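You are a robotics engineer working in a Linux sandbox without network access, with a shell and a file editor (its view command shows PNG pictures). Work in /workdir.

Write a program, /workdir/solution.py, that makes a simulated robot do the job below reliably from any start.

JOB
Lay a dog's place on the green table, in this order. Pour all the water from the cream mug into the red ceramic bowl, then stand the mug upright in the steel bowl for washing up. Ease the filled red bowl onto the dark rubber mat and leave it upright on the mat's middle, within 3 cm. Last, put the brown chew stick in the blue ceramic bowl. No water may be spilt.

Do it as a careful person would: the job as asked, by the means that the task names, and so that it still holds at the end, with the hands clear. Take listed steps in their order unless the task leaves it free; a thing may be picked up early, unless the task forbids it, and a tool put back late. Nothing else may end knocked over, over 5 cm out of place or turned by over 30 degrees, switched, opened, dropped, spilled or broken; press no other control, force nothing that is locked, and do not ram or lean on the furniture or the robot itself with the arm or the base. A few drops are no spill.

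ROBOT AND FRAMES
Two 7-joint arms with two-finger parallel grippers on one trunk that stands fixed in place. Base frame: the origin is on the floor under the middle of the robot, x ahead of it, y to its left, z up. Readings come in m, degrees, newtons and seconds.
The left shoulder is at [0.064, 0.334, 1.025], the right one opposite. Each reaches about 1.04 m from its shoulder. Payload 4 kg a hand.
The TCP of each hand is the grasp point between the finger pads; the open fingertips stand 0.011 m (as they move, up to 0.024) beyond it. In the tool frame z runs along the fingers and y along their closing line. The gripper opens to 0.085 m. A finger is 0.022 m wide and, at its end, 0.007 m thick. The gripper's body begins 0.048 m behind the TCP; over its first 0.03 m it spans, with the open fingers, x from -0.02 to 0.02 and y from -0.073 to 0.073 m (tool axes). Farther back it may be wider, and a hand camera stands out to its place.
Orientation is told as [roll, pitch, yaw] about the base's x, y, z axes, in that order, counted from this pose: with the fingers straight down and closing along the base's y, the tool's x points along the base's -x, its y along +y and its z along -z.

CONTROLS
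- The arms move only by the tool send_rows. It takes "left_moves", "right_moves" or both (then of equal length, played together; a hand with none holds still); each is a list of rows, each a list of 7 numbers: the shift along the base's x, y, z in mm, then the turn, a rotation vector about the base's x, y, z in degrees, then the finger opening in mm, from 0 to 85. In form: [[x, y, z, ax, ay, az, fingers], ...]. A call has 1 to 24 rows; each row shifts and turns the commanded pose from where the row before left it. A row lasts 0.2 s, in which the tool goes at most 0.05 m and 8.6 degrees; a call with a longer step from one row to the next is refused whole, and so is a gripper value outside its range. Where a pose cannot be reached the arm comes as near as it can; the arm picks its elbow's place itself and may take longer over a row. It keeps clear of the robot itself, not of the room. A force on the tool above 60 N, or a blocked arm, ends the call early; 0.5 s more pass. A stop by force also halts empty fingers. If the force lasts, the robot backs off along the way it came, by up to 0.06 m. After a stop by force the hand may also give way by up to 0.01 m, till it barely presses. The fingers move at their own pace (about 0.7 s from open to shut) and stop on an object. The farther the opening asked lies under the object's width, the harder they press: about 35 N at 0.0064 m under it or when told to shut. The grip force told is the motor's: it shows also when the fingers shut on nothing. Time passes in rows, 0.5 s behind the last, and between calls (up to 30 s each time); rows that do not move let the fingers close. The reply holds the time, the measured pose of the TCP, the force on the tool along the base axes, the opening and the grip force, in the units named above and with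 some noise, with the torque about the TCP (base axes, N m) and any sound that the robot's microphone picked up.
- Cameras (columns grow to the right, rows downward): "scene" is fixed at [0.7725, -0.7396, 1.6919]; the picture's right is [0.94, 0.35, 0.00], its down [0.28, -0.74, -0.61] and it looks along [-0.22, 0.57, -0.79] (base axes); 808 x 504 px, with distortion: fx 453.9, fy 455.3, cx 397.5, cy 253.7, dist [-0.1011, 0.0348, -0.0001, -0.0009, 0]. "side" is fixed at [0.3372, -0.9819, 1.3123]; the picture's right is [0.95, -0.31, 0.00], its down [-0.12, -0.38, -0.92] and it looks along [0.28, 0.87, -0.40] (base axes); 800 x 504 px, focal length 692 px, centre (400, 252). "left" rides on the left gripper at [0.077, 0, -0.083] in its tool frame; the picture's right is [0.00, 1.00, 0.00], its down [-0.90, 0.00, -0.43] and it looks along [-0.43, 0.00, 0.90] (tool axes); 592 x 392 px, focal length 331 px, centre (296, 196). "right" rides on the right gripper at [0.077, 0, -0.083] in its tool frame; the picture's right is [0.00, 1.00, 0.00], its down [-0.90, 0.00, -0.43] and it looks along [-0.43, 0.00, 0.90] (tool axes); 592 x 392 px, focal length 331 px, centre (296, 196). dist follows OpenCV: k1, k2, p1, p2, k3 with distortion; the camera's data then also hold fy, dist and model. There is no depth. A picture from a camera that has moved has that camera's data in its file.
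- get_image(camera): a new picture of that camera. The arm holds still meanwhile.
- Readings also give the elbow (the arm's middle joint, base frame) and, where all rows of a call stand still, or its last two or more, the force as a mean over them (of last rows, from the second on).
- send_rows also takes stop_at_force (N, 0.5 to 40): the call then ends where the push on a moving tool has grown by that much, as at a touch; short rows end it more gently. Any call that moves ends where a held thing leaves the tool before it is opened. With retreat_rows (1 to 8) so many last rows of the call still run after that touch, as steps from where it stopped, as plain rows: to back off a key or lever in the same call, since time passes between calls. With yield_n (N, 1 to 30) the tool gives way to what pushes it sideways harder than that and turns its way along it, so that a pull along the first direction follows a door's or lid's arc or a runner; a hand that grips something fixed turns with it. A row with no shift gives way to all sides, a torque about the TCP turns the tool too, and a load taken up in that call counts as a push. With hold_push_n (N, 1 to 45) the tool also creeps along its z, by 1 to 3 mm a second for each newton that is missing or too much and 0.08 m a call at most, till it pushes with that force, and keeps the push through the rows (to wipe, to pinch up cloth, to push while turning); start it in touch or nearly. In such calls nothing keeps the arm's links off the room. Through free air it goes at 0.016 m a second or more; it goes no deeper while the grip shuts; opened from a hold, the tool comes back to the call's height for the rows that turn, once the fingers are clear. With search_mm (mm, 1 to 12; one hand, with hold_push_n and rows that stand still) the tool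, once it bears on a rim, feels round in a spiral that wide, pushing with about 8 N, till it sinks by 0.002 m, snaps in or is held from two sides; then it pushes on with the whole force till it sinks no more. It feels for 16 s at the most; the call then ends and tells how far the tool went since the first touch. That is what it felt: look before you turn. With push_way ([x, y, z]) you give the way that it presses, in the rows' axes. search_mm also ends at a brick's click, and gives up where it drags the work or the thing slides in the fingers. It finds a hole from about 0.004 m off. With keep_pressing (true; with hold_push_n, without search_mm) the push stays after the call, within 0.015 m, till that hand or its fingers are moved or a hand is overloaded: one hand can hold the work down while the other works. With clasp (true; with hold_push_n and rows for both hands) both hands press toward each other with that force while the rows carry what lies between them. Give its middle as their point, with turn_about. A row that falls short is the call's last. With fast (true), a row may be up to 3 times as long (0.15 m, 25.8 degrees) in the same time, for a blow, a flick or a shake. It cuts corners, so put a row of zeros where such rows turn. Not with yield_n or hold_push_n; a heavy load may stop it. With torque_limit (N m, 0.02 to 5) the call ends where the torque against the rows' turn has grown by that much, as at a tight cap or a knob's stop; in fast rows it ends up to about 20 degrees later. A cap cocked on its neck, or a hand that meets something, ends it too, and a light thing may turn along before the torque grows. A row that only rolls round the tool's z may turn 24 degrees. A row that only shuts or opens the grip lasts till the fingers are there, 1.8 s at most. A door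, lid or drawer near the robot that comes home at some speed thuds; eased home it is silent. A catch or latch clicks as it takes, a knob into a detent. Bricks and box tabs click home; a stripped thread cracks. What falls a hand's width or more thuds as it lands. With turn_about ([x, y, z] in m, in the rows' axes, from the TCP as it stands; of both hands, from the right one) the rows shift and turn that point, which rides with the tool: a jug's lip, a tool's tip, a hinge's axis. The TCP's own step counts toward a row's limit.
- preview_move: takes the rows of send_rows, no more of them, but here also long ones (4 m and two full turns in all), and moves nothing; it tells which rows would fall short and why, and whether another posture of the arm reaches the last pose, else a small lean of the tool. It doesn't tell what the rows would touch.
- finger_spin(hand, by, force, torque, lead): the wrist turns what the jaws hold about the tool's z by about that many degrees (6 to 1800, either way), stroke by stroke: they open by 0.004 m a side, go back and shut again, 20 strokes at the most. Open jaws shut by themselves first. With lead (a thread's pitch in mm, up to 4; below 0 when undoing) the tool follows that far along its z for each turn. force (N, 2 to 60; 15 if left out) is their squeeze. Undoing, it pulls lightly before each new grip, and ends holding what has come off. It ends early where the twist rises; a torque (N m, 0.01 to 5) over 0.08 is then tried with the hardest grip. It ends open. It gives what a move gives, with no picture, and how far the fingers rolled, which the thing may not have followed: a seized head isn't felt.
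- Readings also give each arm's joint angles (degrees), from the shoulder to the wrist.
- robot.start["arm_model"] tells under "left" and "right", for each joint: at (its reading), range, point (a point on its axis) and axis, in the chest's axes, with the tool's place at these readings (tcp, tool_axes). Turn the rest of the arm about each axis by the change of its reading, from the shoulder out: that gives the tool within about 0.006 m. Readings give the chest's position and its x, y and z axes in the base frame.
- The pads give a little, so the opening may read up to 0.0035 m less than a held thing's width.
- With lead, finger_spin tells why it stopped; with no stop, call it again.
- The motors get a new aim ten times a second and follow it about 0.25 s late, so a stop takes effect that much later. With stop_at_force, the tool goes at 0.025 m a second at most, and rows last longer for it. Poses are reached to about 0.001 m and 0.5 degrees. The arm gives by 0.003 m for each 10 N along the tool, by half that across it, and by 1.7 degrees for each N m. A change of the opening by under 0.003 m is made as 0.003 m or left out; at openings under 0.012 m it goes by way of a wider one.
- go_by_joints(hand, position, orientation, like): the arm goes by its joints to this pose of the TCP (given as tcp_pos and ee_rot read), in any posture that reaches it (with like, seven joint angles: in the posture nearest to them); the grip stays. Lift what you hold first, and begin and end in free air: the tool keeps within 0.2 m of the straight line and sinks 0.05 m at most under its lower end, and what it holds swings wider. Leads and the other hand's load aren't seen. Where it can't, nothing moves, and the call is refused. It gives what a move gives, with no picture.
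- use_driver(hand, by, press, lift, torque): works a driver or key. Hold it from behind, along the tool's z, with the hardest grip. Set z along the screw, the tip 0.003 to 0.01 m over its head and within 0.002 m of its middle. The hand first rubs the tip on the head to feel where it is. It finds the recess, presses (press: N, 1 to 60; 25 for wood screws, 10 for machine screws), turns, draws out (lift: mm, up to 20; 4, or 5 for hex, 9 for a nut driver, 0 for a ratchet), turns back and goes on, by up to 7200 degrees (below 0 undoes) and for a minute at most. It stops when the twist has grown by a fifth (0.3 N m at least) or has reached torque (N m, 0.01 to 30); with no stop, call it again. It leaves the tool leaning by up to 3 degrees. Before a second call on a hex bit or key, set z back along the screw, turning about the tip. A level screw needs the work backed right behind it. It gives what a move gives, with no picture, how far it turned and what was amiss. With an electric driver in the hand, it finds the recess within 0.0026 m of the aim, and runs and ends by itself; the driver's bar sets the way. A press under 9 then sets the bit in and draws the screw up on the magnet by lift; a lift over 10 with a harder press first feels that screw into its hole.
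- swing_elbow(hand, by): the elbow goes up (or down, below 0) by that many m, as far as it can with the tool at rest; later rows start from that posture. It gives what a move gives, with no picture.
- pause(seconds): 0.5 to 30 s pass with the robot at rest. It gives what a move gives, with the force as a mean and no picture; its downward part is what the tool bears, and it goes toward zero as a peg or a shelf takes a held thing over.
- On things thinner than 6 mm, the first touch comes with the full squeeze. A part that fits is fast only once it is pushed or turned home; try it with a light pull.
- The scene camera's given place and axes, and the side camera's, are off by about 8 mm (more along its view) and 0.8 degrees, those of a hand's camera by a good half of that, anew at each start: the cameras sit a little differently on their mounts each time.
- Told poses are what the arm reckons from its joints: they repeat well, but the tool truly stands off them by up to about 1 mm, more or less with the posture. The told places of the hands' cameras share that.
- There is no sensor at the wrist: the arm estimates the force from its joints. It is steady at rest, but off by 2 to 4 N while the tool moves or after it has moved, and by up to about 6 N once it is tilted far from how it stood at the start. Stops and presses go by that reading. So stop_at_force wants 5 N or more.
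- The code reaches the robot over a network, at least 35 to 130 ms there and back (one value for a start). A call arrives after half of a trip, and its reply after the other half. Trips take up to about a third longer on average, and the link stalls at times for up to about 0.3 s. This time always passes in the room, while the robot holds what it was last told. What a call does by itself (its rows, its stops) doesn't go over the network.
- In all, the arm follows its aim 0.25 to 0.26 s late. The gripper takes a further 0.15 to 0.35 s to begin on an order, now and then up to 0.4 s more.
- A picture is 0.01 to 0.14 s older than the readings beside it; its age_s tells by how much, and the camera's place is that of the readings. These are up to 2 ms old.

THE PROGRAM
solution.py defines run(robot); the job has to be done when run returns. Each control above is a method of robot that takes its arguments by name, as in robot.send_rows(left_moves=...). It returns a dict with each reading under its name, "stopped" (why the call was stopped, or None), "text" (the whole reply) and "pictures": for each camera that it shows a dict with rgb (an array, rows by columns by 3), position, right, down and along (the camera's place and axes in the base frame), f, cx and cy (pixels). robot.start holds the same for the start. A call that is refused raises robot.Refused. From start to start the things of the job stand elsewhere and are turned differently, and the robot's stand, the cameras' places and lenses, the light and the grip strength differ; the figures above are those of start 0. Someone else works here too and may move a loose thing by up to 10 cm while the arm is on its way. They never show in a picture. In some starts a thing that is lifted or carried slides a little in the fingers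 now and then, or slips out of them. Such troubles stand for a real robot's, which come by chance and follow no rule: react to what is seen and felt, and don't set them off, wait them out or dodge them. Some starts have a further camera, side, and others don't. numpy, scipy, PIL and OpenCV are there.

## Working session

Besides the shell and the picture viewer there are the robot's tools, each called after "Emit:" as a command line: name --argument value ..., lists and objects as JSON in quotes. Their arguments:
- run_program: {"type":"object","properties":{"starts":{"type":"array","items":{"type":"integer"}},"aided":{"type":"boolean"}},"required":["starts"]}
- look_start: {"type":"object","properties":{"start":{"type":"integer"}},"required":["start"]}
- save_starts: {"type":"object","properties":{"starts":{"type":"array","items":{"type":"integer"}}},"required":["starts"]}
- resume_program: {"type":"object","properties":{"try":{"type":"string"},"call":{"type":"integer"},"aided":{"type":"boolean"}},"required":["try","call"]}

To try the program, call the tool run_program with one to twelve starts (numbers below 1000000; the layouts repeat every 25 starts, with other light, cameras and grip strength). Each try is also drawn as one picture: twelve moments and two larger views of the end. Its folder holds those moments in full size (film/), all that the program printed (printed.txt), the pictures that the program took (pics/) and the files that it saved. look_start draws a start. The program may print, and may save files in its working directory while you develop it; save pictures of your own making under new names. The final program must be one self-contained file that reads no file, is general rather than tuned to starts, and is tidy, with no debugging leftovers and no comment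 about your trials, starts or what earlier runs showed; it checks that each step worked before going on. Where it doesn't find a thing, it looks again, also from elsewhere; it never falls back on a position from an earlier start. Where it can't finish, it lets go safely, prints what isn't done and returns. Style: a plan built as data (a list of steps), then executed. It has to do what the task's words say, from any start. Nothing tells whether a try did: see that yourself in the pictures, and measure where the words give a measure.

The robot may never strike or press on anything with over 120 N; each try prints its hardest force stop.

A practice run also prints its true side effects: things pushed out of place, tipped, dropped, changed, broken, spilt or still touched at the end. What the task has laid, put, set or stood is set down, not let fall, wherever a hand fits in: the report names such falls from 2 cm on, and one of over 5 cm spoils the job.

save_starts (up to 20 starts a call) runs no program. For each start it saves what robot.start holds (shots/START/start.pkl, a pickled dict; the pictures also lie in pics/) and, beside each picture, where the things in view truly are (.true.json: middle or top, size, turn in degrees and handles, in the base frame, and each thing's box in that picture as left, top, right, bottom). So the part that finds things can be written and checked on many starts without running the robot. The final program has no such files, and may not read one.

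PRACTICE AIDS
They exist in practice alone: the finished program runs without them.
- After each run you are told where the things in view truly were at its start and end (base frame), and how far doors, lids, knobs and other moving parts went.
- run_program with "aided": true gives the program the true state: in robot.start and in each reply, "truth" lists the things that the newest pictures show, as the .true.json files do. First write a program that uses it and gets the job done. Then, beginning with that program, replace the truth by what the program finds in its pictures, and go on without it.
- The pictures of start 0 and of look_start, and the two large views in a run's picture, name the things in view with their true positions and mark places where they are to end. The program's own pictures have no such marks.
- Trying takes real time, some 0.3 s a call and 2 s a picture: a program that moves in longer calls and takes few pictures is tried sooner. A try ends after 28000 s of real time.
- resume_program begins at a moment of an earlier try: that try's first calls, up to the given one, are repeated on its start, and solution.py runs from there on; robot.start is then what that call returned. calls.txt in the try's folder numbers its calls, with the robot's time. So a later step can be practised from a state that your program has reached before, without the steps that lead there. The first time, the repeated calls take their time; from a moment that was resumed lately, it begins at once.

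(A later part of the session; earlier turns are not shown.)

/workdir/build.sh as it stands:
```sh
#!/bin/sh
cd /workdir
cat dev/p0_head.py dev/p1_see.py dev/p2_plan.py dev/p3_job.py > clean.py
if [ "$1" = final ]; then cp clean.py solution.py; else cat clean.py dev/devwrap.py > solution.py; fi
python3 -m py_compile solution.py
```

View /workdir/v/a.png

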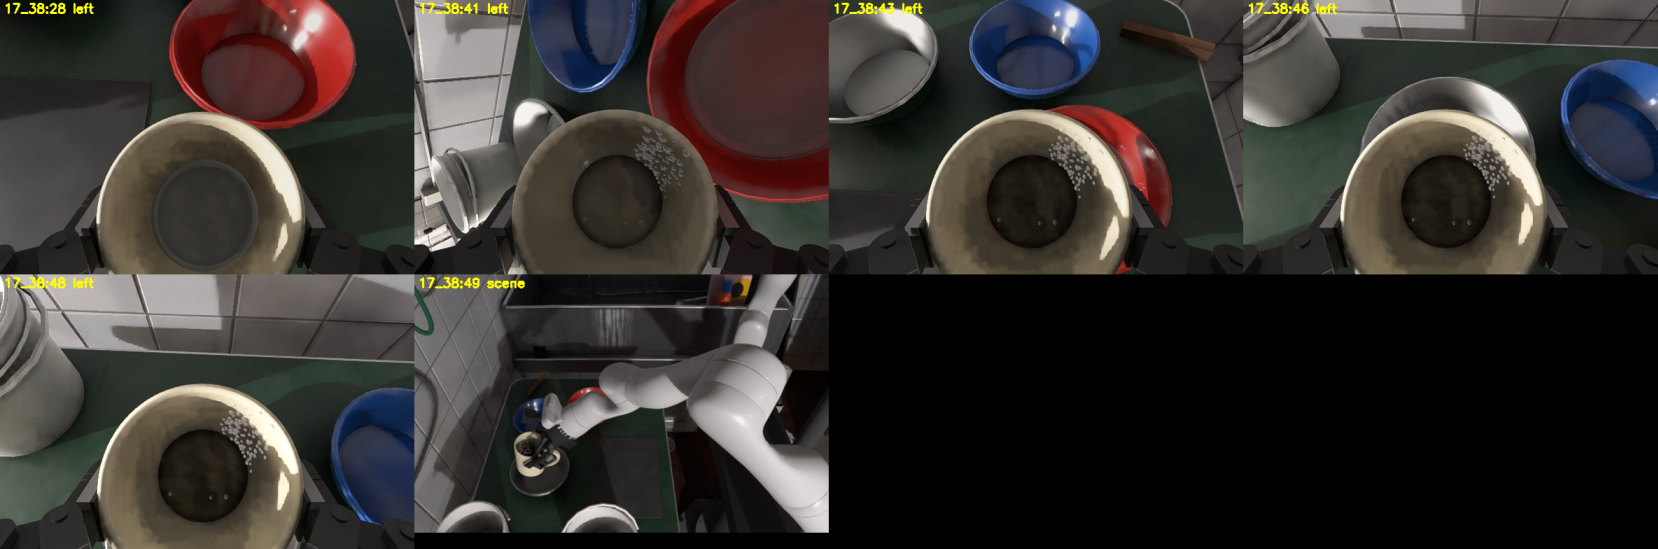

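```bash
cd /workdir && ./build.sh && wc -l solution.py clean.py && cat dev/p0_head.py dev/p1_see.py
```

```text
  1582 solution.py
  1538 clean.py
  3120 total
"""Lay a dog's place: pour the mug into the red bowl, stand the mug in the steel bowl,
ease the red bowl onto the mat and put the chew stick in the blue bowl.

Lengths are in metres and angles in degrees (joint angles in radians). A pose is a 4 x 4 matrix
in the base frame. Every motion is first rehearsed on a model of the arm and of the room.
"""
from collections import Counter
from dataclasses import dataclass, field, replace
from itertools import product
from typing import Callable

import cv2
import numpy as np
from scipy.optimize import least_squares
from scipy.spatial.transform import Rotation

HANDS = ("right", "left")
TABLE_Z = 0.80
OPEN = 0.085


@dataclass(frozen=True)
class Vessel:
    """An upright round thing."""
    radius: float
    foot_radius: float
    height: float
    floor: float


VESSELS = {
    "mug": Vessel(0.040, 0.038, 0.094, 0.006),
    "red bowl": Vessel(0.075, 0.052, 0.045, 0.005),
    "blue bowl": Vessel(0.075, 0.052, 0.045, 0.005),
    "steel bowl": Vessel(0.080, 0.056, 0.048, 0.002),
}
MUG, BOWL = VESSELS["mug"], VESSELS["red bowl"]
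HANDLE_REACH = 0.077
MAT_SIZE = (0.26, 0.19, 0.002)
STICK_SIZE = (0.12, 0.016, 0.016)


@dataclass(frozen=True)
class Home:
    """Where a thing belongs: on what, how near to its middle it rests on it, and how high above the table."""
    support: str
    reach: float
    lift: float


HOMES = {
    "mug": Home("steel bowl", 0.04, 0.004),
    "red bowl": Home("mat", 0.08, MAT_SIZE[2]),
    "stick": Home("blue bowl", 0.05, 0.016),
}


class Setback(Exception):
    """A step did not go as planned; it may be tried again."""


class Moved(Setback):
    """A thing has been moved, so that the motion has to be planned anew."""


class Impossible(Exception):
    """The job cannot be taken any further."""


# ---------------------------------------------------------------- geometry

def shift(x=0.0, y=0.0, z=0.0):
    pose = np.eye(4)
    pose[:3, 3] = x, y, z
    return pose


def turn(axis, degrees):
    i, j = {"x": (1, 2), "y": (2, 0), "z": (0, 1)}[axis]
    c, s = np.cos(np.radians(degrees)), np.sin(np.radians(degrees))
    pose = np.eye(4)
    pose[i, i], pose[i, j], pose[j, i], pose[j, j] = c, -s, s, c
    return pose


def nudge(values):
    """The pose given by a shift and a rotation vector (radians)."""
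    pose = shift(*values[:3])
    pose[:3, :3] = cv2.Rodrigues(np.array(values[3:6]))[0]
    return pose


def standing(xy, height=0.0, yaw=0.0):
    """The pose of an upright thing whose foot is `height` above the table."""
    return shift(xy[0], xy[1], TABLE_Z + height) @ turn("z", yaw)


def leaning(lean):
    """Fingers down, then leant toward +x, with the hand's camera on the upper side."""
    return turn("y", -lean) @ turn("x", 180)


def raised(pose, height):
    return shift(z=height) @ pose


def carry_points(pose, points):
    return np.asarray(points) @ np.swapaxes(pose[..., :3, :3], -1, -2) + pose[..., None, :3, 3]


def wrap(degrees, period=360.0):
    return (degrees + period / 2) % period - period / 2


def heading(degrees):
    return np.stack([np.cos(np.radians(degrees)), np.sin(np.radians(degrees))], axis=-1)


def bearing(vector):
    return np.degrees(np.arctan2(vector[1], vector[0]))


def yaw_of(pose):
    return bearing(pose[:2, 0])


def tilt_of(pose):
    return np.degrees(np.arccos(np.clip(pose[2, 2], -1, 1)))


def distance(a, b):
    return float(np.linalg.norm(np.asarray(a) - b))


def differ(a, b, length, angle):
    """Whether two poses lie more than a length or an angle apart."""
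    return Path([a, b]).durations(length, angle)[0] > 1


def at_height(xy, z):
    """Points with one more coordinate."""
    return np.concatenate([xy, np.full(xy.shape[:-1] + (1,), z)], axis=-1)


def grid(low, high, step):
    return np.stack(np.meshgrid(*(np.arange(a, b, step) for a, b in zip(low, high)), indexing="ij"), axis=-1)


def ring(radius, z=0.0, count=72):
    return np.c_[radius * heading(np.arange(count) * 360 / count), np.full(count, z)]


class Path:
    """Straight moves and shortest turns through a list of poses."""

    def __init__(self, poses):
        self.poses = np.array(poses)
        axes = self.poses[:, :3, :3]
        self.shifts = np.diff(self.poses[:, :3, 3], axis=0)
        self.turns = Rotation.from_matrix(axes[1:] @ axes[:-1].transpose(0, 2, 1)).as_rotvec()

    def durations(self, speed, turn_speed):
        return np.maximum(np.linalg.norm(self.shifts, axis=1) / speed,
                          np.degrees(np.linalg.norm(self.turns, axis=1)) / turn_speed) + 1e-9

    def at(self, times, durations):
        index = np.interp(times, np.r_[0, np.cumsum(durations)], np.arange(len(self.poses)))
        leg = np.minimum(index.astype(int), len(durations) - 1)
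        part = (index - leg)[:, None]
        poses = self.poses[leg]
        poses[:, :3, :3] = Rotation.from_rotvec(self.turns[leg] * part).as_matrix() @ poses[:, :3, :3]
        poses[:, :3, 3] += self.shifts[leg] * part
        return poses

    def steps(self, length=0.035, angle=9.0):
        durations = self.durations(length, angle)
        count = int(np.ceil(durations.sum()))
        return self.at(np.arange(1, count + 1) * durations.sum() / count, durations)


# ---------------------------------------------------------------- seeing

def ramp(values, low, high):
    return np.clip((values - low) / (high - low), 0, 1)


def chroma(rgb):
    """The logarithms of red over green and of blue over green."""
    logs = np.log(rgb + 4)
    return logs[..., [0, 2]] - logs[..., [1]]


def white_point(rgb):
    """The chroma that grey things have in a camera."""
    values = chroma(cv2.blur(rgb.astype(np.float32), (5, 5)))[rgb.mean(axis=2) > 25]
    white = np.zeros(2, np.float32)
    for _ in range(4):
        near = values[np.linalg.norm(values - white, axis=1) < 0.08]
        white = np.median(near, axis=0) if len(near) else white
    return white


def colour_maps(rgb, white):
    """For each colour, how surely (0 to 1) each pixel has it."""
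    red, blue = np.moveaxis(chroma(rgb) - white, -1, 0)
    hue = np.degrees(np.arctan2(-blue, red))
    strength = np.hypot(red, blue)
    glare = ramp(rgb[..., 1] / max(np.percentile(rgb[..., 1], 99.97), 190), 0.80, 0.89)
    grey = 1 - ramp(strength, 0.07, 0.13)
    cream = np.maximum(ramp(strength, 0.05, 0.09) * ramp(hue, 42, 54) * ramp(hue, 110, 95), glare)
    return {
        "green": ramp(-red, 0.04, 0.10) * ramp(-blue, -0.04, 0.02),
        "grey": grey,
        "cream": cream,
        "steel": np.maximum(grey, cream),
        "brown": ramp(strength, 0.15, 0.27) * ramp(hue, 18, 26) * ramp(hue, 66, 56),
        "red": ramp(red, 0.25, 0.50) * ramp(hue, 24, 16),
        "blue": ramp(blue, 0.08, 0.20),
    }


class Camera:
    """A camera as it stood for one picture. mount is how it sits off its told place, and is learnt as we go."""

    def __init__(self, name, picture, mount):
        self.name, self.mount = name, mount
        self.told = np.eye(4)
        self.told[:3] = np.column_stack([picture[key] for key in ("right", "down", "along", "position")])
        self.focal = np.array([picture["f"], picture.get("fy", picture["f"])])
        self.centre = np.array([picture["cx"], picture["cy"]]) - 0.5
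        self.distortion = np.asarray(picture.get("dist", np.zeros(5)), float)

    def pose(self, mount=None):
        return self.told @ nudge(self.mount if mount is None else mount)

    @property
    def eye(self):
        return self.pose()[:3, 3]

    def project(self, points, mount=None):
        pose = self.pose(mount)
        local = (points - pose[:3, 3]) @ pose[:3, :3]
        flat = np.clip(local[..., :2] / np.maximum(local[..., 2:], 1e-3), -2, 2)
        if self.distortion.any():
            k1, k2, p1, p2, k3 = self.distortion
            x, y = flat[..., 0], flat[..., 1]
            r2 = x * x + y * y
            scale = np.maximum(1 + r2 * (k1 + r2 * (k2 + r2 * k3)), 0.7)
            flat = np.stack([x * scale + 2 * p1 * x * y + p2 * (r2 + 2 * x * x),
                             y * scale + p1 * (r2 + 2 * y * y) + 2 * p2 * x * y], axis=-1)
        return self.centre + self.focal * flat

    def pixel_size(self, point):
        return distance(point, self.eye) / self.focal[0]


class View:
    """One picture, its colours, and the pixels that are clear of the robot and its load."""

    def __init__(self, camera, rgb, white):
        self.camera, self.white = camera, white
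        self.rgb = cv2.GaussianBlur(rgb.astype(np.float32), (0, 0), 0.8)
        self.colours = colour_maps(self.rgb, white)
        self.clear = np.ones(self.rgb.shape[:2], np.float32)

    def without(self, points):
        """The clear pixels, less what the hull of the points covers."""
        hull = cv2.convexHull(np.round(self.camera.project(points)).astype(np.int32))
        return cv2.fillConvexPoly(self.clear.copy(), hull, 0)

    def hide(self, balls):
        """Mark what balls (x, y, z, radius) cover as not seen."""
        eye, along = self.camera.eye, self.camera.pose()[:3, 2]
        for *centre, radius in balls:
            if (centre - eye) @ along > radius:
                across = np.linalg.svd((centre - eye)[None])[2][1:]
                self.clear = self.without(centre + ring(radius, count=16)[:, :2] @ across)

    def sample(self, image, points):
        """The image's values at a two-dimensional array of points in the room."""
        pixels = self.camera.project(points).astype(np.float32)
        return cv2.remap(image, pixels[..., 0], pixels[..., 1], cv2.INTER_LINEAR)


@dataclass(frozen=True)
class Shape:
    """A thing's outline: points of its top and foot with their outward normals, and how it is searched."""
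    colour: str
    height: float
    top: np.ndarray
    foot: np.ndarray
    normals: np.ndarray
    inset: float
    step: float
    yaws: tuple = (0.0,)

    def hull(self, margin):
        """Points around the thing, in its own frame."""
        return np.r_[at_height(self.top + margin * self.normals, self.height),
                     at_height(self.foot + margin * self.normals, 0.0)]

    def outline(self, places, eye, lift=0.0):
        """The silhouette from the eye at places (x, y, yaw), laid into the plane of the thing's top."""
        cos, sin = heading(places[:, 2]).T
        turned = np.array([[cos, sin], [-sin, cos]]).transpose(2, 0, 1)
        top, foot = (points @ turned + places[:, None, :2] for points in (self.top, self.foot))
        normals = self.normals @ turned
        above = eye[2] - TABLE_Z - lift
        foot = eye[:2] + (foot - eye[:2]) * (above - self.height) / above
        on_top = ((top - foot) * normals).sum(axis=-1) >= 0
        return np.where(on_top[..., None], top, foot), normals, on_top


def round_shape(colour, vessel, mirror=False):
    """A mirroring vessel's outside shows the table, so that only its rim counts."""
    normals = ring(1.0, count=48)[:, :2]
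    foot = 0.0 if mirror else vessel.foot_radius
    return Shape(colour, vessel.height, vessel.radius * normals, foot * normals, normals, 0.005, 0.005)


def box_shape(colour, size, counts, inset, step):
    points, normals = [], []
    for axis, sign in product((0, 1), (-1, 1)):
        for part in np.linspace(-0.45, 0.45, counts[axis]) * (0.5 if counts[axis] < 5 else 1):
            normal = sign * np.eye(2)[axis]
            points.append(normal * size[axis] / 2 + np.eye(2)[1 - axis] * part * size[1 - axis])
            normals.append(normal)
    points = np.array(points)
    return Shape(colour, size[2], points, points, np.array(normals), inset, step, tuple(np.arange(0.0, 180, 5)))


SHAPES = {
    "steel bowl": round_shape("steel", VESSELS["steel bowl"], mirror=True),
    "blue bowl": round_shape("blue", VESSELS["blue bowl"]),
    "mat": box_shape("grey", MAT_SIZE, (10, 12), 0.010, 0.010),
    "red bowl": round_shape("red", BOWL),
    "mug": round_shape("cream", MUG),
    "stick": box_shape("brown", STICK_SIZE, (4, 12), 0.005, 0.004),
}


def outline_scores(view, shape, centres, lift=0.0):
    """For each yaw and centre: how well the outline has the thing's colour inside and another outside."""
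    z, cell = TABLE_Z + lift + shape.height, 0.002
    low, high = centres.min(axis=(0, 1)) - 0.19, centres.max(axis=(0, 1)) + 0.19
    plane = at_height(grid(low, high, cell), z)
    colour, clear = view.sample(view.colours[shape.colour], plane), view.sample(view.clear, plane)

    def cells(points):
        index = np.clip(np.round((points - low) / cell).astype(int), 0, np.array(colour.shape) - 1)
        return index[..., 0], index[..., 1]

    span = 2 * int(np.abs(shape.top).max(axis=0).min() / cell) + 1
    likely = cv2.blur(colour, (span, span))[cells(centres)] > 0.08
    scores = np.zeros((len(shape.yaws), *likely.shape))
    for index, yaw in enumerate(shape.yaws):
        points, normals, _ = shape.outline(at_height(centres[likely], yaw), view.camera.eye, lift)
        inner, outer = cells(points - normals * shape.inset), cells(points + normals * (shape.inset + 0.001))
        match = colour[inner] * (1 - colour[outer])
        scores[index][likely] = (clear[inner] * clear[outer] * (match - 0.25)).mean(axis=1) / 0.75
    return scores


def edge_offsets(view, colour, points, normals, reach):
    """How far along their normals the picture's edges lie from the points, and how plain each edge is."""
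    unit = view.camera.pixel_size(points.mean(axis=0)) / 3
    count, band = int(reach / unit) + 1, 7
    along = np.arange(-count - band - 4, count + band + 5) * unit
    line = points[:, None] + along[:, None] * normals[:, None]
    sums = np.cumsum(view.sample(view.colours[colour], line), axis=1)
    inner = (sums[:, band:-band] - sums[:, :-2 * band]) / band
    outer = (sums[:, 2 * band:] - sums[:, band:-band]) / band
    contrast = (inner - outer)[:, 4:-4]
    change = np.linalg.norm(np.gradient(np.sqrt(view.sample(view.rgb, line)), axis=1), axis=2)
    rows = np.arange(len(points))[:, None]
    window = contrast.argmax(axis=1)[:, None] + band + 4 + np.arange(-4, 5)
    peak = np.take_along_axis(window, change[rows, window].argmax(axis=1)[:, None], axis=1) + np.arange(-2, 3)
    weights = change[rows, peak] - change[rows, peak].min(axis=1, keepdims=True) + 1e-6
    clear = view.sample(view.clear, line)[rows, window].min(axis=1) > 0.99
    return (along[peak] * weights).sum(axis=1) / weights.sum(axis=1), ramp(contrast.max(axis=1), 0.25, 0.6) * clear


@dataclass
class Sighting:
    """A thing's outline fitted to one picture."""
    camera: Camera
    place: np.ndarray
    z: float
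    spread: float
    share: float

    def __post_init__(self):
        middle = np.r_[self.place[:2], self.z]
        self.pixel = self.camera.project(middle)
        self.weight = self.camera.pixel_size(middle) / np.hypot(self.spread, 0.0004)


def fit_outline(view, shape, place, lift=0.0):
    """Fit the outline to the edges near a place; None if too little of it is there."""
< truncated lines 404-408 >
...lift))
        offsets, plain = edge_offsets(view, shape.colour, at_height(points + swell * normals, z),
                                      at_height(normals, 0.0), reach + pixel)
        arms = points - place[:2]
        swing = np.radians(arms[:, 0] * normals[:, 1] - arms[:, 1] * normals[:, 0]) * turns
        design = np.column_stack([normals, swing, np.ones(len(points))])
        restraint = np.diag([0.01, 0.01, 1e-8, 1.0])
        misses = offsets - np.median(offsets)
        for tolerance in np.geomspace(reach, 0.0004, 6) + 0.6 * pixel:
            weights = plain * np.where(on_top, 1.0, 0.3) / (1 + (misses / tolerance) ** 2) ** 2
            square = design.T @ (design * weights[:, None]) + restraint
            change = np.linalg.solve(square, design.T @ (weights * offsets) - [0, 0, 0, swell])
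            misses = offsets - design @ change
        place, swell = place + change[:3], swell + change[3]
    fitting = (plain > 0.5) & (np.abs(misses) < 0.001 + pixel)
    visible = view.sample(view.clear, at_height(points, z)[None])[0] > 0.99
    if fitting.mean() < 0.25 or fitting.sum() < 0.45 * visible.sum() or abs(swell) > 0.003 + pixel:
        return None
    looseness = np.sqrt(np.linalg.eigvalsh(np.linalg.inv(square)[:2, :2])[-1])
    return Sighting(view.camera, place, z, looseness * (pixel + 0.0004), fitting.mean())


def sight_near(view, shape, xy, radius, lift=0.0):
    """The best fit of a shape within a radius of a spot, or None."""
    centres = grid(np.asarray(xy) - radius, np.asarray(xy) + radius + 1e-6, shape.step)
    scores = outline_scores(view, shape, centres, lift)
    yaw, i, j = np.unravel_index(scores.argmax(), scores.shape)
    return fit_outline(view, shape, (*centres[i, j], shape.yaws[yaw]), lift) if scores.max() > 0.12 else None


def sight_rim(view, place, radius, lift):
    """The mug's rim within a radius of a place, or None. It is told from its mirror image by being lighter."""
    z = TABLE_Z + lift + MUG.height
    centres = at_height(grid(place[:2] - radius, place[:2] + radius, 0.001), z).reshape(-1, 1, 3)
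    inner, outer = (centres + ring(MUG.radius + offset) for offset in (-0.0022, 0.0018))
    light = np.log(view.rgb[..., 1] + 4)
    lighter = ramp(view.sample(light, inner) - view.sample(light, outer), 0.0, 0.3)
    creamy = view.sample(view.colours["cream"], inner).mean(axis=1) > 0.5
    shares = (lighter * view.sample(view.clear, outer)).mean(axis=1) * creamy
    if shares.max() < 0.55:
        return None
    middle = centres[shares > 0.95 * shares.max(), 0].mean(axis=0)
    return Sighting(view.camera, np.r_[middle[:2], place[2]], z, 0.001 + view.camera.pixel_size(middle), shares.max())


def search(views, shape, table):
    """Where on the table the views together see a shape best, or None."""
    centres = grid(table[0] - 0.01, table[1] + 0.01, shape.step)
    slack = np.ones((2 * int(0.012 / shape.step) + 1,) * 2, np.uint8)
    total = sum(cv2.blur(cv2.dilate(outline_scores(view, shape, centres).max(axis=0), slack), (3, 3)) for view in views)
    return centres[np.unravel_index(total.argmax(), total.shape)] if total.max() > 0.7 else None


def handle_direction(views, xy):
    """The way the mug's handle points, from where cream stands out beside the mug's body."""
    arc = np.radians(np.linspace(-50, 50, 9))
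    profile = np.c_[MUG.radius + 0.033 * np.cos(arc), 0.052 + 0.033 * np.sin(arc)]
    yaws = np.arange(0.0, 360, 3)
    points = np.concatenate([xy + profile[:, :1] * heading(yaws)[:, None],
                             np.tile(TABLE_Z + profile[:, 1:], (len(yaws), 1, 1))], axis=2)
    aside = at_height(0.015 * heading(yaws + 90), 0.0)[:, None]
    total = np.zeros(len(yaws))
    for view in views:
        clear, cream = view.without(carry_points(standing(xy), SHAPES["mug"].hull(0.002))), view.colours["cream"]
        flanks = (view.sample(cream * clear, points + aside) + view.sample(cream * clear, points - aside)) / 2
        total += (view.sample(clear, points) * (view.sample(cream, points) - 0.3 - 0.5 * flanks)).mean(axis=1)
    return yaws[sum(np.roll(total, step) for step in range(-2, 3)).argmax()]


def fit_grasp(view, shape, tool, grasp, first_reach):
    """The tool's pose in the frame of the thing that it holds, as its own camera shows it; None if that is not plain.

    The thing slides and pivots mainly in the plane of the finger pads.
    """
    top, normals, eye = at_height(shape.top, shape.height), at_height(shape.normals, 0.0), view.camera.eye
    doubt = np.array([0.006, 0.0015, 0.006, 0.03, 0.10, 0.03, 0.0007])
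    to_thing, slide = np.linalg.inv(grasp), np.zeros(7)

    def outline(values):
        return carry_points(tool @ nudge(values) @ to_thing, top + values[6] * normals)

    for reach in np.geomspace(first_reach, 0.002, 3):
        axes = (tool @ nudge(slide) @ to_thing)[:3, :3]
        points, outward = outline(slide), normals @ axes.T
        offsets, plain = edge_offsets(view, shape.colour, points, outward, reach)
        planes = np.cross(points + offsets[:, None] * outward - eye, np.cross(axes[:, 2], outward))
        planes /= np.linalg.norm(planes, axis=1, keepdims=True)

        def gaps(values):
            return ((outline(values) - eye) * planes).sum(axis=1)

        def misses(values):
            scaled = gaps(values) / (reach / 4)
            return np.r_[plain * scaled / np.sqrt(1 + scaled ** 2) * reach / 0.002, values / doubt]

        slide = least_squares(misses, slide, x_scale=doubt, max_nfev=30).x
    fitting = (plain > 0.5) & (np.abs(gaps(slide)) < 0.001)
    visible = view.sample(view.clear, points[None])[0] > 0.99
    return grasp @ np.linalg.inv(nudge(slide)) if fitting.sum() > max(9, 0.55 * visible.sum()) else None


def mug_shows_water(view, mug):
    """Whether the bottom of the mug at this pose looks grey, as under water, rather than brownish."""
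    bottom = carry_points(mug, np.array([ring(radius, MUG.floor, 24) for radius in (0.006, 0.012, 0.018)]))
    red, blue = chroma(np.median(view.sample(view.rgb, bottom), axis=(0, 1))) - view.white
    return red - blue < 0.17


def table_outline(views):
    """The green top's near right and far left corners, or None."""
    cell = 0.005
    centres = grid((0.1, -0.9), (1.4, 1.0), cell)
    plane = at_height(centres, TABLE_Z)
    green = np.max([view.sample(view.colours["green"] * view.clear, plane) for view in views], axis=0)
    mask = cv2.morphologyEx((cv2.blur(green, (3, 3)) > 0.6).astype(np.uint8), cv2.MORPH_OPEN, np.ones((7, 7), np.uint8))
    count, labels, stats, _ = cv2.connectedComponentsWithStats(mask)
    if count < 2 or stats[1:, cv2.CC_STAT_AREA].max() * cell ** 2 < 0.05:
        return None
    top = labels == 1 + stats[1:, cv2.CC_STAT_AREA].argmax()
    rows, columns = (np.flatnonzero(top.sum(axis=axis) * cell > 0.12) for axis in (1, 0))
    if not len(rows) or not len(columns):
        return None
    return np.array([centres[rows[0], columns[0]] - 0.008, centres[rows[-1], columns[-1]] + 0.008])


class Clutter:
    """Whatever else stands on the table: the part of it that no view shows bare and no known thing explains."""
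    CELL, OVERHANG, TOP = 0.005, 0.022, TABLE_Z + 0.18

    def __init__(self, table, views=(), hulls=()):
        self.corner = table[0] + 0.02
        plane = at_height(grid(self.corner, table[1] - 0.02, self.CELL), TABLE_Z)
        covered, bare = np.zeros((2, *plane.shape[:2]), np.uint8)
        for view in views:
            seen = view.sample(np.min([view.clear, *map(view.without, hulls)], axis=0), plane) > 0.9
            green = cv2.blur(view.sample(view.colours["green"], plane), (3, 3)) > 0.5
            covered, bare = covered | (seen & ~green), bare | (seen & green)
        for hull in hulls:
            cv2.fillConvexPoly(bare, cv2.convexHull(((hull[:, :2] - self.corner) / self.CELL)[:, ::-1].astype(np.int32)), 1)
        mask = cv2.morphologyEx(covered & (1 - bare), cv2.MORPH_OPEN, cv2.getStructuringElement(cv2.MORPH_ELLIPSE, (11, 11)),
                                borderValue=0)
        self.gaps = np.minimum(cv2.distanceTransform(1 - mask, cv2.DIST_L2, 5) * self.CELL, 1.0)

    def beside(self, xy):
        """How far spots lie from it."""
        cells = (xy - self.corner) / self.CELL
        index = np.clip(np.round(cells), 0, np.array(self.gaps.shape) - 1).astype(int)
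        outside = np.linalg.norm(cells - index, axis=-1) * self.CELL
        return np.hypot(self.gaps[index[..., 0], index[..., 1]], outside) - self.OVERHANG


class Eyes:
    """Keeps track of where the things are, and learns from them how each camera sits on its mount.

    A place is (x, y, yaw). A stay is the list of sightings of a thing while it has not moved.
    Until the table is seen, the space in front of the robot stands in for it.
    """

    def __init__(self, start):
        self.whites = {camera: white_point(picture["rgb"]) for camera, picture in start["pictures"].items()}
        self.mounts = {camera: np.zeros(6) for camera in self.whites}
        self.fixed_cameras = [camera for camera in self.whites if camera not in HANDS]
        self.places, self.stays, self.past_stays = {}, {}, []
        self.table = np.array([(0.25, -0.6), (0.9, 0.6)])
        self.clutter = Clutter(self.table)

    def view(self, camera, picture):
        return View(Camera(camera, picture, self.mounts[camera]), picture["rgb"], self.whites[camera])

    def lift(self, name, xy):
        """How high above the table a thing rests at a spot."""
        home = HOMES.get(name)
        at_home = home and home.support in self.places and distance(xy[:2], self.places[home.support][:2]) < home.reach
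        return home.lift if at_home else 0.0

    def pose(self, name):
        place = self.places[name]
        return standing(place, self.lift(name, place), place[2])

    def sight(self, name, views, place, radius):
        """The sightings of a thing within a radius of a place."""
        lift = self.lift(name, place)
        sightings = [sight_rim(view, place, min(radius, 0.03), lift) if name == "mug" and lift
                     else sight_near(view, SHAPES[name], place[:2], radius, lift) for view in views]
        return [seen for seen in sightings if seen]

    def forget(self, name):
        """End the stay of a thing that has left its place."""
        if len(self.stays.get(name, ())) > 1:
            self.past_stays.append(self.stays[name])
        self.stays[name] = []

    def note(self, name, sightings):
        """Take in new sightings of a thing; they replace older ones from the same viewpoints."""
        surest = min(sightings, key=lambda seen: seen.spread)
        if name not in self.places or distance(surest.place[:2], self.places[name][:2]) > 0.003 + 3 * surest.spread:
            self.forget(name)
            self.places[name] = np.r_[surest.place[:2], self.places.get(name, surest.place)[2]]
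        if name not in VESSELS and (surest.share > 0.6 or not self.stays[name]):
            self.places[name][2] += wrap(surest.place[2] - self.places[name][2], 180)
        for seen in sightings:
            self.stays[name] = [old for old in self.stays[name] if distance(old.camera.eye, seen.camera.eye) > 0.005] + [seen]

    def calibrate(self):
        """Fit the cameras' mounts and the things' places to all sightings together."""
        names = [name for name, stay in self.stays.items() if stay]
        stays = [self.stays[name] for name in names] + self.past_stays[:8]
        if not stays:
            return
        doubt = np.array([[0.004] * 3 + [0.008] * 3 if camera in HANDS else [0.010] * 3 + [0.014] * 3
                          for camera in self.mounts])
        by_camera = {}
        for index, stay in enumerate(stays):
            for seen in stay:
                by_camera.setdefault(seen.camera, []).append((index, seen.z, *seen.pixel, seen.weight))
        by_camera = {camera: np.array(rows) for camera, rows in by_camera.items()}

        def split(values):
            return dict(zip(self.mounts, values[:doubt.size].reshape(-1, 6))), values[doubt.size:].reshape(-1, 2)

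        def misses(values):
            mounts, spots = split(values)
            parts = [values[:doubt.size] / doubt.ravel()]
            for camera, rows in by_camera.items():
                pixels = camera.project(np.c_[spots[rows[:, 0].astype(int)], rows[:, 1]], mounts[camera.name])
                parts.append(np.arcsinh((pixels - rows[:, 2:4]) * rows[:, 4:]).ravel())
            return np.concatenate(parts)

        guess = np.r_[np.ravel(list(self.mounts.values())),
                      np.ravel([np.median([seen.place[:2] for seen in stay], axis=0) for stay in stays])]
        mounts, spots = split(least_squares(misses, guess, x_scale=0.005, ftol=1e-4, max_nfev=40).x)
        for camera, mount in mounts.items():
            self.mounts[camera][:] = mount
        for name, spot in zip(names, spots):
            self.places[name][:2] = spot

    def locate(self, name, views):
        """Sightings of a thing: where it last was, else anywhere on the table, else where it belongs."""
        if name in self.places:
            sightings = self.sight(name, views, self.places[name], 0.012)
            if sum(seen.share for seen in sightings) > 0.7:
                return sightings
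        support = self.places.get(HOMES[name].support) if name in HOMES else None
        for spot in (search(views, SHAPES[name], self.table), support):
            if spot is not None and (sightings := self.sight(name, views, np.r_[spot[:2], 0.0], 0.03)):
                return sightings
        return []

    def see_table(self, views):
        outline = table_outline(views)
        self.table = self.table if outline is None else outline

    def survey(self, views):
        """Find the table and everything on it; return the names of the things that were not found."""
        self.see_table(views)
        missing = []
        for name in SHAPES:
            if sightings := self.locate(name, views):
                self.note(name, sightings)
            else:
                missing.append(name)
                self.forget(name)
                self.places.pop(name, None)
        self.calibrate()
        if "mug" in self.places and not self.lift("mug", self.places["mug"]):
            self.places["mug"][2] = handle_direction(views, self.places["mug"][:2])
        hulls = [carry_points(self.pose(name), SHAPES[name].hull(0.008)) for name in self.places]
        self.clutter = Clutter(self.table, views, hulls)
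        return missing

    def follow(self, name, view):
        """Find a thing again near its place; tell whether the view shows it."""
        for radius, share in ((0.012, 0.25), (0.13, 0.45)):
            sightings = self.sight(name, [view], self.places[name], radius)
            if sightings and sightings[0].share >= share:
                self.note(name, sightings)
                self.calibrate()
                return True
        return False
```

```bash
cd /workdir && cat dev/p2_plan.py; ls; df -h . | tail -1
```

```text
# ---------------------------------------------------------------- rehearsing motions

class Arm:
    """Kinematics of one arm, for many postures at once."""

    def __init__(self, start, hand):
        model = start["arm_model"][hand]
        chest, origin = np.array(start["chest axes"]).T, np.array(start["chest position"])
        self.hand = hand
        self.zero = np.radians(model["at"])
        self.low, self.high = np.radians(model["range"]).T
        self.points = np.array(model["point"]) @ chest.T + origin
        self.axes = np.array(model["axis"]) @ chest.T
        self.axes /= np.linalg.norm(self.axes, axis=1, keepdims=True)
        self.cross = np.array([np.cross(np.eye(3), axis) for axis in self.axes])
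        self.tcp = chest @ model["tcp"] + origin
        self.tool_axes = chest @ np.array(model["tool_axes"]).T
        self.shoulder = self.points[1]

    def frames(self, joints):
        """The tool's poses, and a point and the direction of each joint's axis."""
        count = len(joints)
        rotation, offset = np.tile(np.eye(3), (count, 1, 1)), np.zeros((count, 3))
        points, axes = np.empty((count, 7, 3)), np.empty((count, 7, 3))
        for j, cross in enumerate(self.cross):
            points[:, j] = rotation @ self.points[j] + offset
            axes[:, j] = rotation @ self.axes[j]
            angle = (joints[:, j] - self.zero[j])[:, None, None]
            rotation = rotation @ (np.eye(3) + np.sin(angle) * cross + (1 - np.cos(angle)) * (cross @ cross))
            offset = points[:, j] - rotation @ self.points[j]
        tools = np.tile(np.eye(4), (count, 1, 1))
        tools[:, :3, :3], tools[:, :3, 3] = rotation @ self.tool_axes, rotation @ self.tcp + offset
        return tools, points, axes

    def step(self, joints, goals):
        """The least joint motion toward the goals, as the controller makes it, and the miss before it."""
        tools, points, axes = self.frames(joints)
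        jacobian = np.concatenate([np.cross(axes, tools[:, None, :3, 3] - points), 0.3 * axes], axis=2)
        twist = np.cross(tools[:, :3, :3], goals[:, :3, :3], axis=1).sum(axis=2) / 2
        error = np.concatenate([goals[:, :3, 3] - tools[:, :3, 3], 0.3 * twist], axis=1)
        square = jacobian.transpose(0, 2, 1) @ jacobian + 2e-4 * np.eye(6)
        change = (jacobian @ np.linalg.solve(square, error[..., None]))[..., 0]
        change *= np.minimum(1, 0.4 / (np.abs(change).max(axis=1, keepdims=True) + 1e-9))
        return joints + change, np.linalg.norm(error, axis=1) + (np.einsum(
            "nij,nij->n", tools[:, :3, :3], goals[:, :3, :3]) < 1)

    def postures(self, goals, seeds=24):
        """For each goal, the distinct elbow-up postures that reach it."""
        goals = np.repeat(goals, seeds, axis=0)
        spread = np.random.default_rng(0).uniform(-1, 1, (len(goals), 7))
        joints = np.radians([0, 40, 0, 90, 0, 0, 0] + spread * [70, 30, 90, 30, 130, 100, 130])
        for _ in range(30):
            joints, miss = self.step(joints, goals)
            joints = np.clip(wrap(joints, 2 * np.pi), self.low, self.high)
        found = []
        for group, misses in zip(joints.reshape(-1, seeds, 7), miss.reshape(-1, seeds)):
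            distinct = []
            for posture in group[(misses < 1e-3) & (group[:, 1] > -0.2) & (np.abs(group[:, 2]) < 2.0)]:
                if all(np.abs(posture - other).max() > 0.35 for other in distinct):
                    distinct.append(posture)
            found.append(distinct)
        return found


WRIST = np.array([0.0, 0.0, -0.31, 1.0])


def hand_balls(opening):
    """Balls (x, y, z, radius) in the tool frame that cover the hand; the first two are the finger tips."""
    half, advance = opening / 2, 0.013 * (1 - (opening / OPEN) ** 2)
    finger = [(half + 0.003, advance + 0.002, 0.009), (half + 0.008, advance - 0.020, 0.012),
              (half + 0.018, advance - 0.040, 0.015), (half / 2 + 0.036, advance / 2 - 0.058, 0.015),
              (0.058, -0.078, 0.016)]
    body = [(0, 0, -0.078, 0.03), (0, 0, -0.115, 0.045), (0.085, 0, -0.098, 0.021),
            (0.05, 0, -0.145, 0.04), (-0.045, 0, -0.098, 0.025)]
    wrist = [(0, 0, z, 0.048) for z in (-0.16, -0.21, -0.26, -0.31)]
    return np.array([(0, side * y, z, r) for y, z, r in finger for side in (-1, 1)] + body + wrist)


def link_points(points):
    """Points along the upper arm and the forearm."""
    part = np.linspace(0, 1, 5)[None, :, None]
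    return np.concatenate([points[:, [a]] * (1 - part) + points[:, [b]] * part for a, b in ((1, 3), (3, 5))], axis=1)


@dataclass
class Room:
    """What an arm has to keep clear of. Tubes stand upright: (x, y, inner radius, outer radius, top)."""
    table: np.ndarray
    clutter: Clutter
    tubes: list
    robot_balls: np.ndarray

    def clearance(self, centres, radii):
        """The gaps of balls to the things on the table, and to what may stand or hang beyond its far and side edges."""
        (_, right), (far, left) = self.table
        x, y, z = np.moveaxis(centres, -1, 0)
        sides = [(far + 0.015 - x, 0.0), (far - 0.11 - x, 1.18 - z), (np.minimum(y - right, left - y) + 0.07, z - 0.94),
                 (self.clutter.beside(centres[..., :2]), z - Clutter.TOP)]
        for tube_x, tube_y, inner, outer, top in self.tubes:
            away = np.hypot(x - tube_x, y - tube_y)
            sides.append((np.maximum(away - outer, inner - away), z - top))
        return np.min([np.hypot(np.maximum(beside, 0), np.maximum(above, 0)) for beside, above in sides], axis=0) - radii

    def free_floor(self, xy):
        """How much bare table there is round spots."""
        gaps = [(xy - self.table[0]).min(axis=-1), (self.table[1] - xy).min(axis=-1), self.clutter.beside(xy)]
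        return np.min(gaps + [np.linalg.norm(xy - tube[:2], axis=-1) - tube[3] for tube in self.tubes], axis=0)


def ease(arm, room, joints, balls, load=None):
    """How comfortable postures are: 1 is roomy, 0 is at a joint's end or touching something.

    load holds, for each posture, balls round the held thing in the tool frame.
    """
    tools, points, _ = arm.frames(joints)
    travel = np.degrees(np.minimum(joints - arm.low, arm.high - joints))
    travel[:, 3] = np.minimum(travel[:, 3], np.degrees(joints[:, 3]) - 8)
    hand, links = carry_points(tools, balls[:, :3]), link_points(points)
    bulky = balls[:, 3] > 0.02
    column = np.array([[*arm.shoulder[:2], z, 0.07] for z in (0.78, 0.86, 0.94, 1.02)])

    def gap(centres, radii, obstacles):
        spans = np.linalg.norm(centres[:, :, None] - obstacles[:, :3], axis=-1)
        return (spans - obstacles[:, 3] - np.reshape(radii, (-1, 1))).min(axis=(1, 2))

    measures = [
        np.ones(len(joints)),
        (travel.min(axis=1) - 2) / 15,
        (room.clearance(hand, balls[:, 3]) / np.where(bulky, 0.025, 0.010)).min(axis=1),
        (hand[:, bulky, 2] - balls[bulky, 3] - TABLE_Z).min(axis=1) / 0.02,
        room.clearance(links, 0.055).min(axis=1) / 0.04,
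        (links[:, :, 2].min(axis=1) - TABLE_Z - 0.12) / 0.05,
        (gap(hand[:, bulky], balls[bulky, 3], np.r_[room.robot_balls, column]) - 0.02) / 0.04,
        (gap(links[:, 2:], 0.055, room.robot_balls) - 0.02) / 0.04]
    if load is not None:
        measures.append(room.clearance(carry_points(tools, load[..., :3]), load[..., 3]).min(axis=1) / 0.012)
    return np.min(measures, axis=0)


@dataclass
class Course:
    """A rehearsed motion so far: where it ends, its tightest spot, its cost and the choices made.

    grasp is the tool's pose in the frame of the thing that is taken.
    """
    arm: Arm
    joints: np.ndarray
    pose: np.ndarray
    grasp: np.ndarray
    ease: float = 1.0
    cost: float = 0.0
    choices: dict = field(default_factory=dict)

    @property
    def thing(self):
        return self.pose @ np.linalg.inv(self.grasp)

    def __getitem__(self, name):
        return self.choices[name]


def best(courses, keep):
    """The best few courses, with two postures at most for the same motion."""
    kept, seen = [], {}
    for course in sorted(courses, key=lambda c: c.cost - c.ease):
        key = (course.arm.hand, course.pose.round(3).tobytes(), course.grasp.round(3).tobytes())
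        seen[key] = seen.get(key, 0) + 1
        if seen[key] <= 2:
            kept.append(course)
    return kept[:keep]


def extend(courses, room, balls, options, load=None):
    """Rehearse each (tool poses, cost, choices) of options(course) after each course; keep the feasible ones."""
    trials = [(course, Path([course.pose, *poses]).steps(), cost, choices)
              for course in courses for poses, cost, choices in options(course)]
    if not trials:
        return []
    arm = courses[0].arm
    joints = np.array([trial[0].joints for trial in trials])
    comfort = np.array([trial[0].ease for trial in trials])
    lengths = np.array([len(trial[1]) for trial in trials])
    if load is not None:
        centres = carry_points(np.linalg.inv([trial[0].grasp for trial in trials]), load[:, :3])
        load = np.concatenate([centres, np.broadcast_to(load[:, 3:], (len(trials), len(load), 1))], axis=2)
    for index in range(lengths.max()):
        live = np.flatnonzero((comfort > 0) & (lengths > index))
        if not len(live):
            break
        goals = np.array([trials[i][1][index] for i in live])
        moved = joints[live]
        for _ in range(3):
            moved, miss = arm.step(moved, goals)
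        smooth = (32 - np.degrees(np.abs(moved - joints[live]).max(axis=1))) / 14
        roomy = ease(arm, room, moved, balls, None if load is None else load[live])
        comfort[live] = np.min([comfort[live], smooth, roomy, np.where(miss < 0.003, 1, -1)], axis=0)
        joints[live] = moved
    return [replace(course, joints=q, pose=steps[-1], ease=c, cost=course.cost + cost, choices={**course.choices, **choices})
            for (course, steps, cost, choices), q, c in zip(trials, joints, comfort) if c > 0]

__pycache__
build.sh
clean.py
dev
ed.py
ev.py
ev2.py
ev3.py
im.py
lay.py
mem.py
mont.py
old
pics
pl.py
pm.py
pourpics.py
rp.py
runs
shots
solution.py
start0
summ.py
t1.py
t2.py
t3.py
t4.py
t5.py
t6.py
t7.py
t8.py
t9.py
tr.py
v
wet.py
wet2.py
/dev/vda        252G  3.4G   78G   5% /
```

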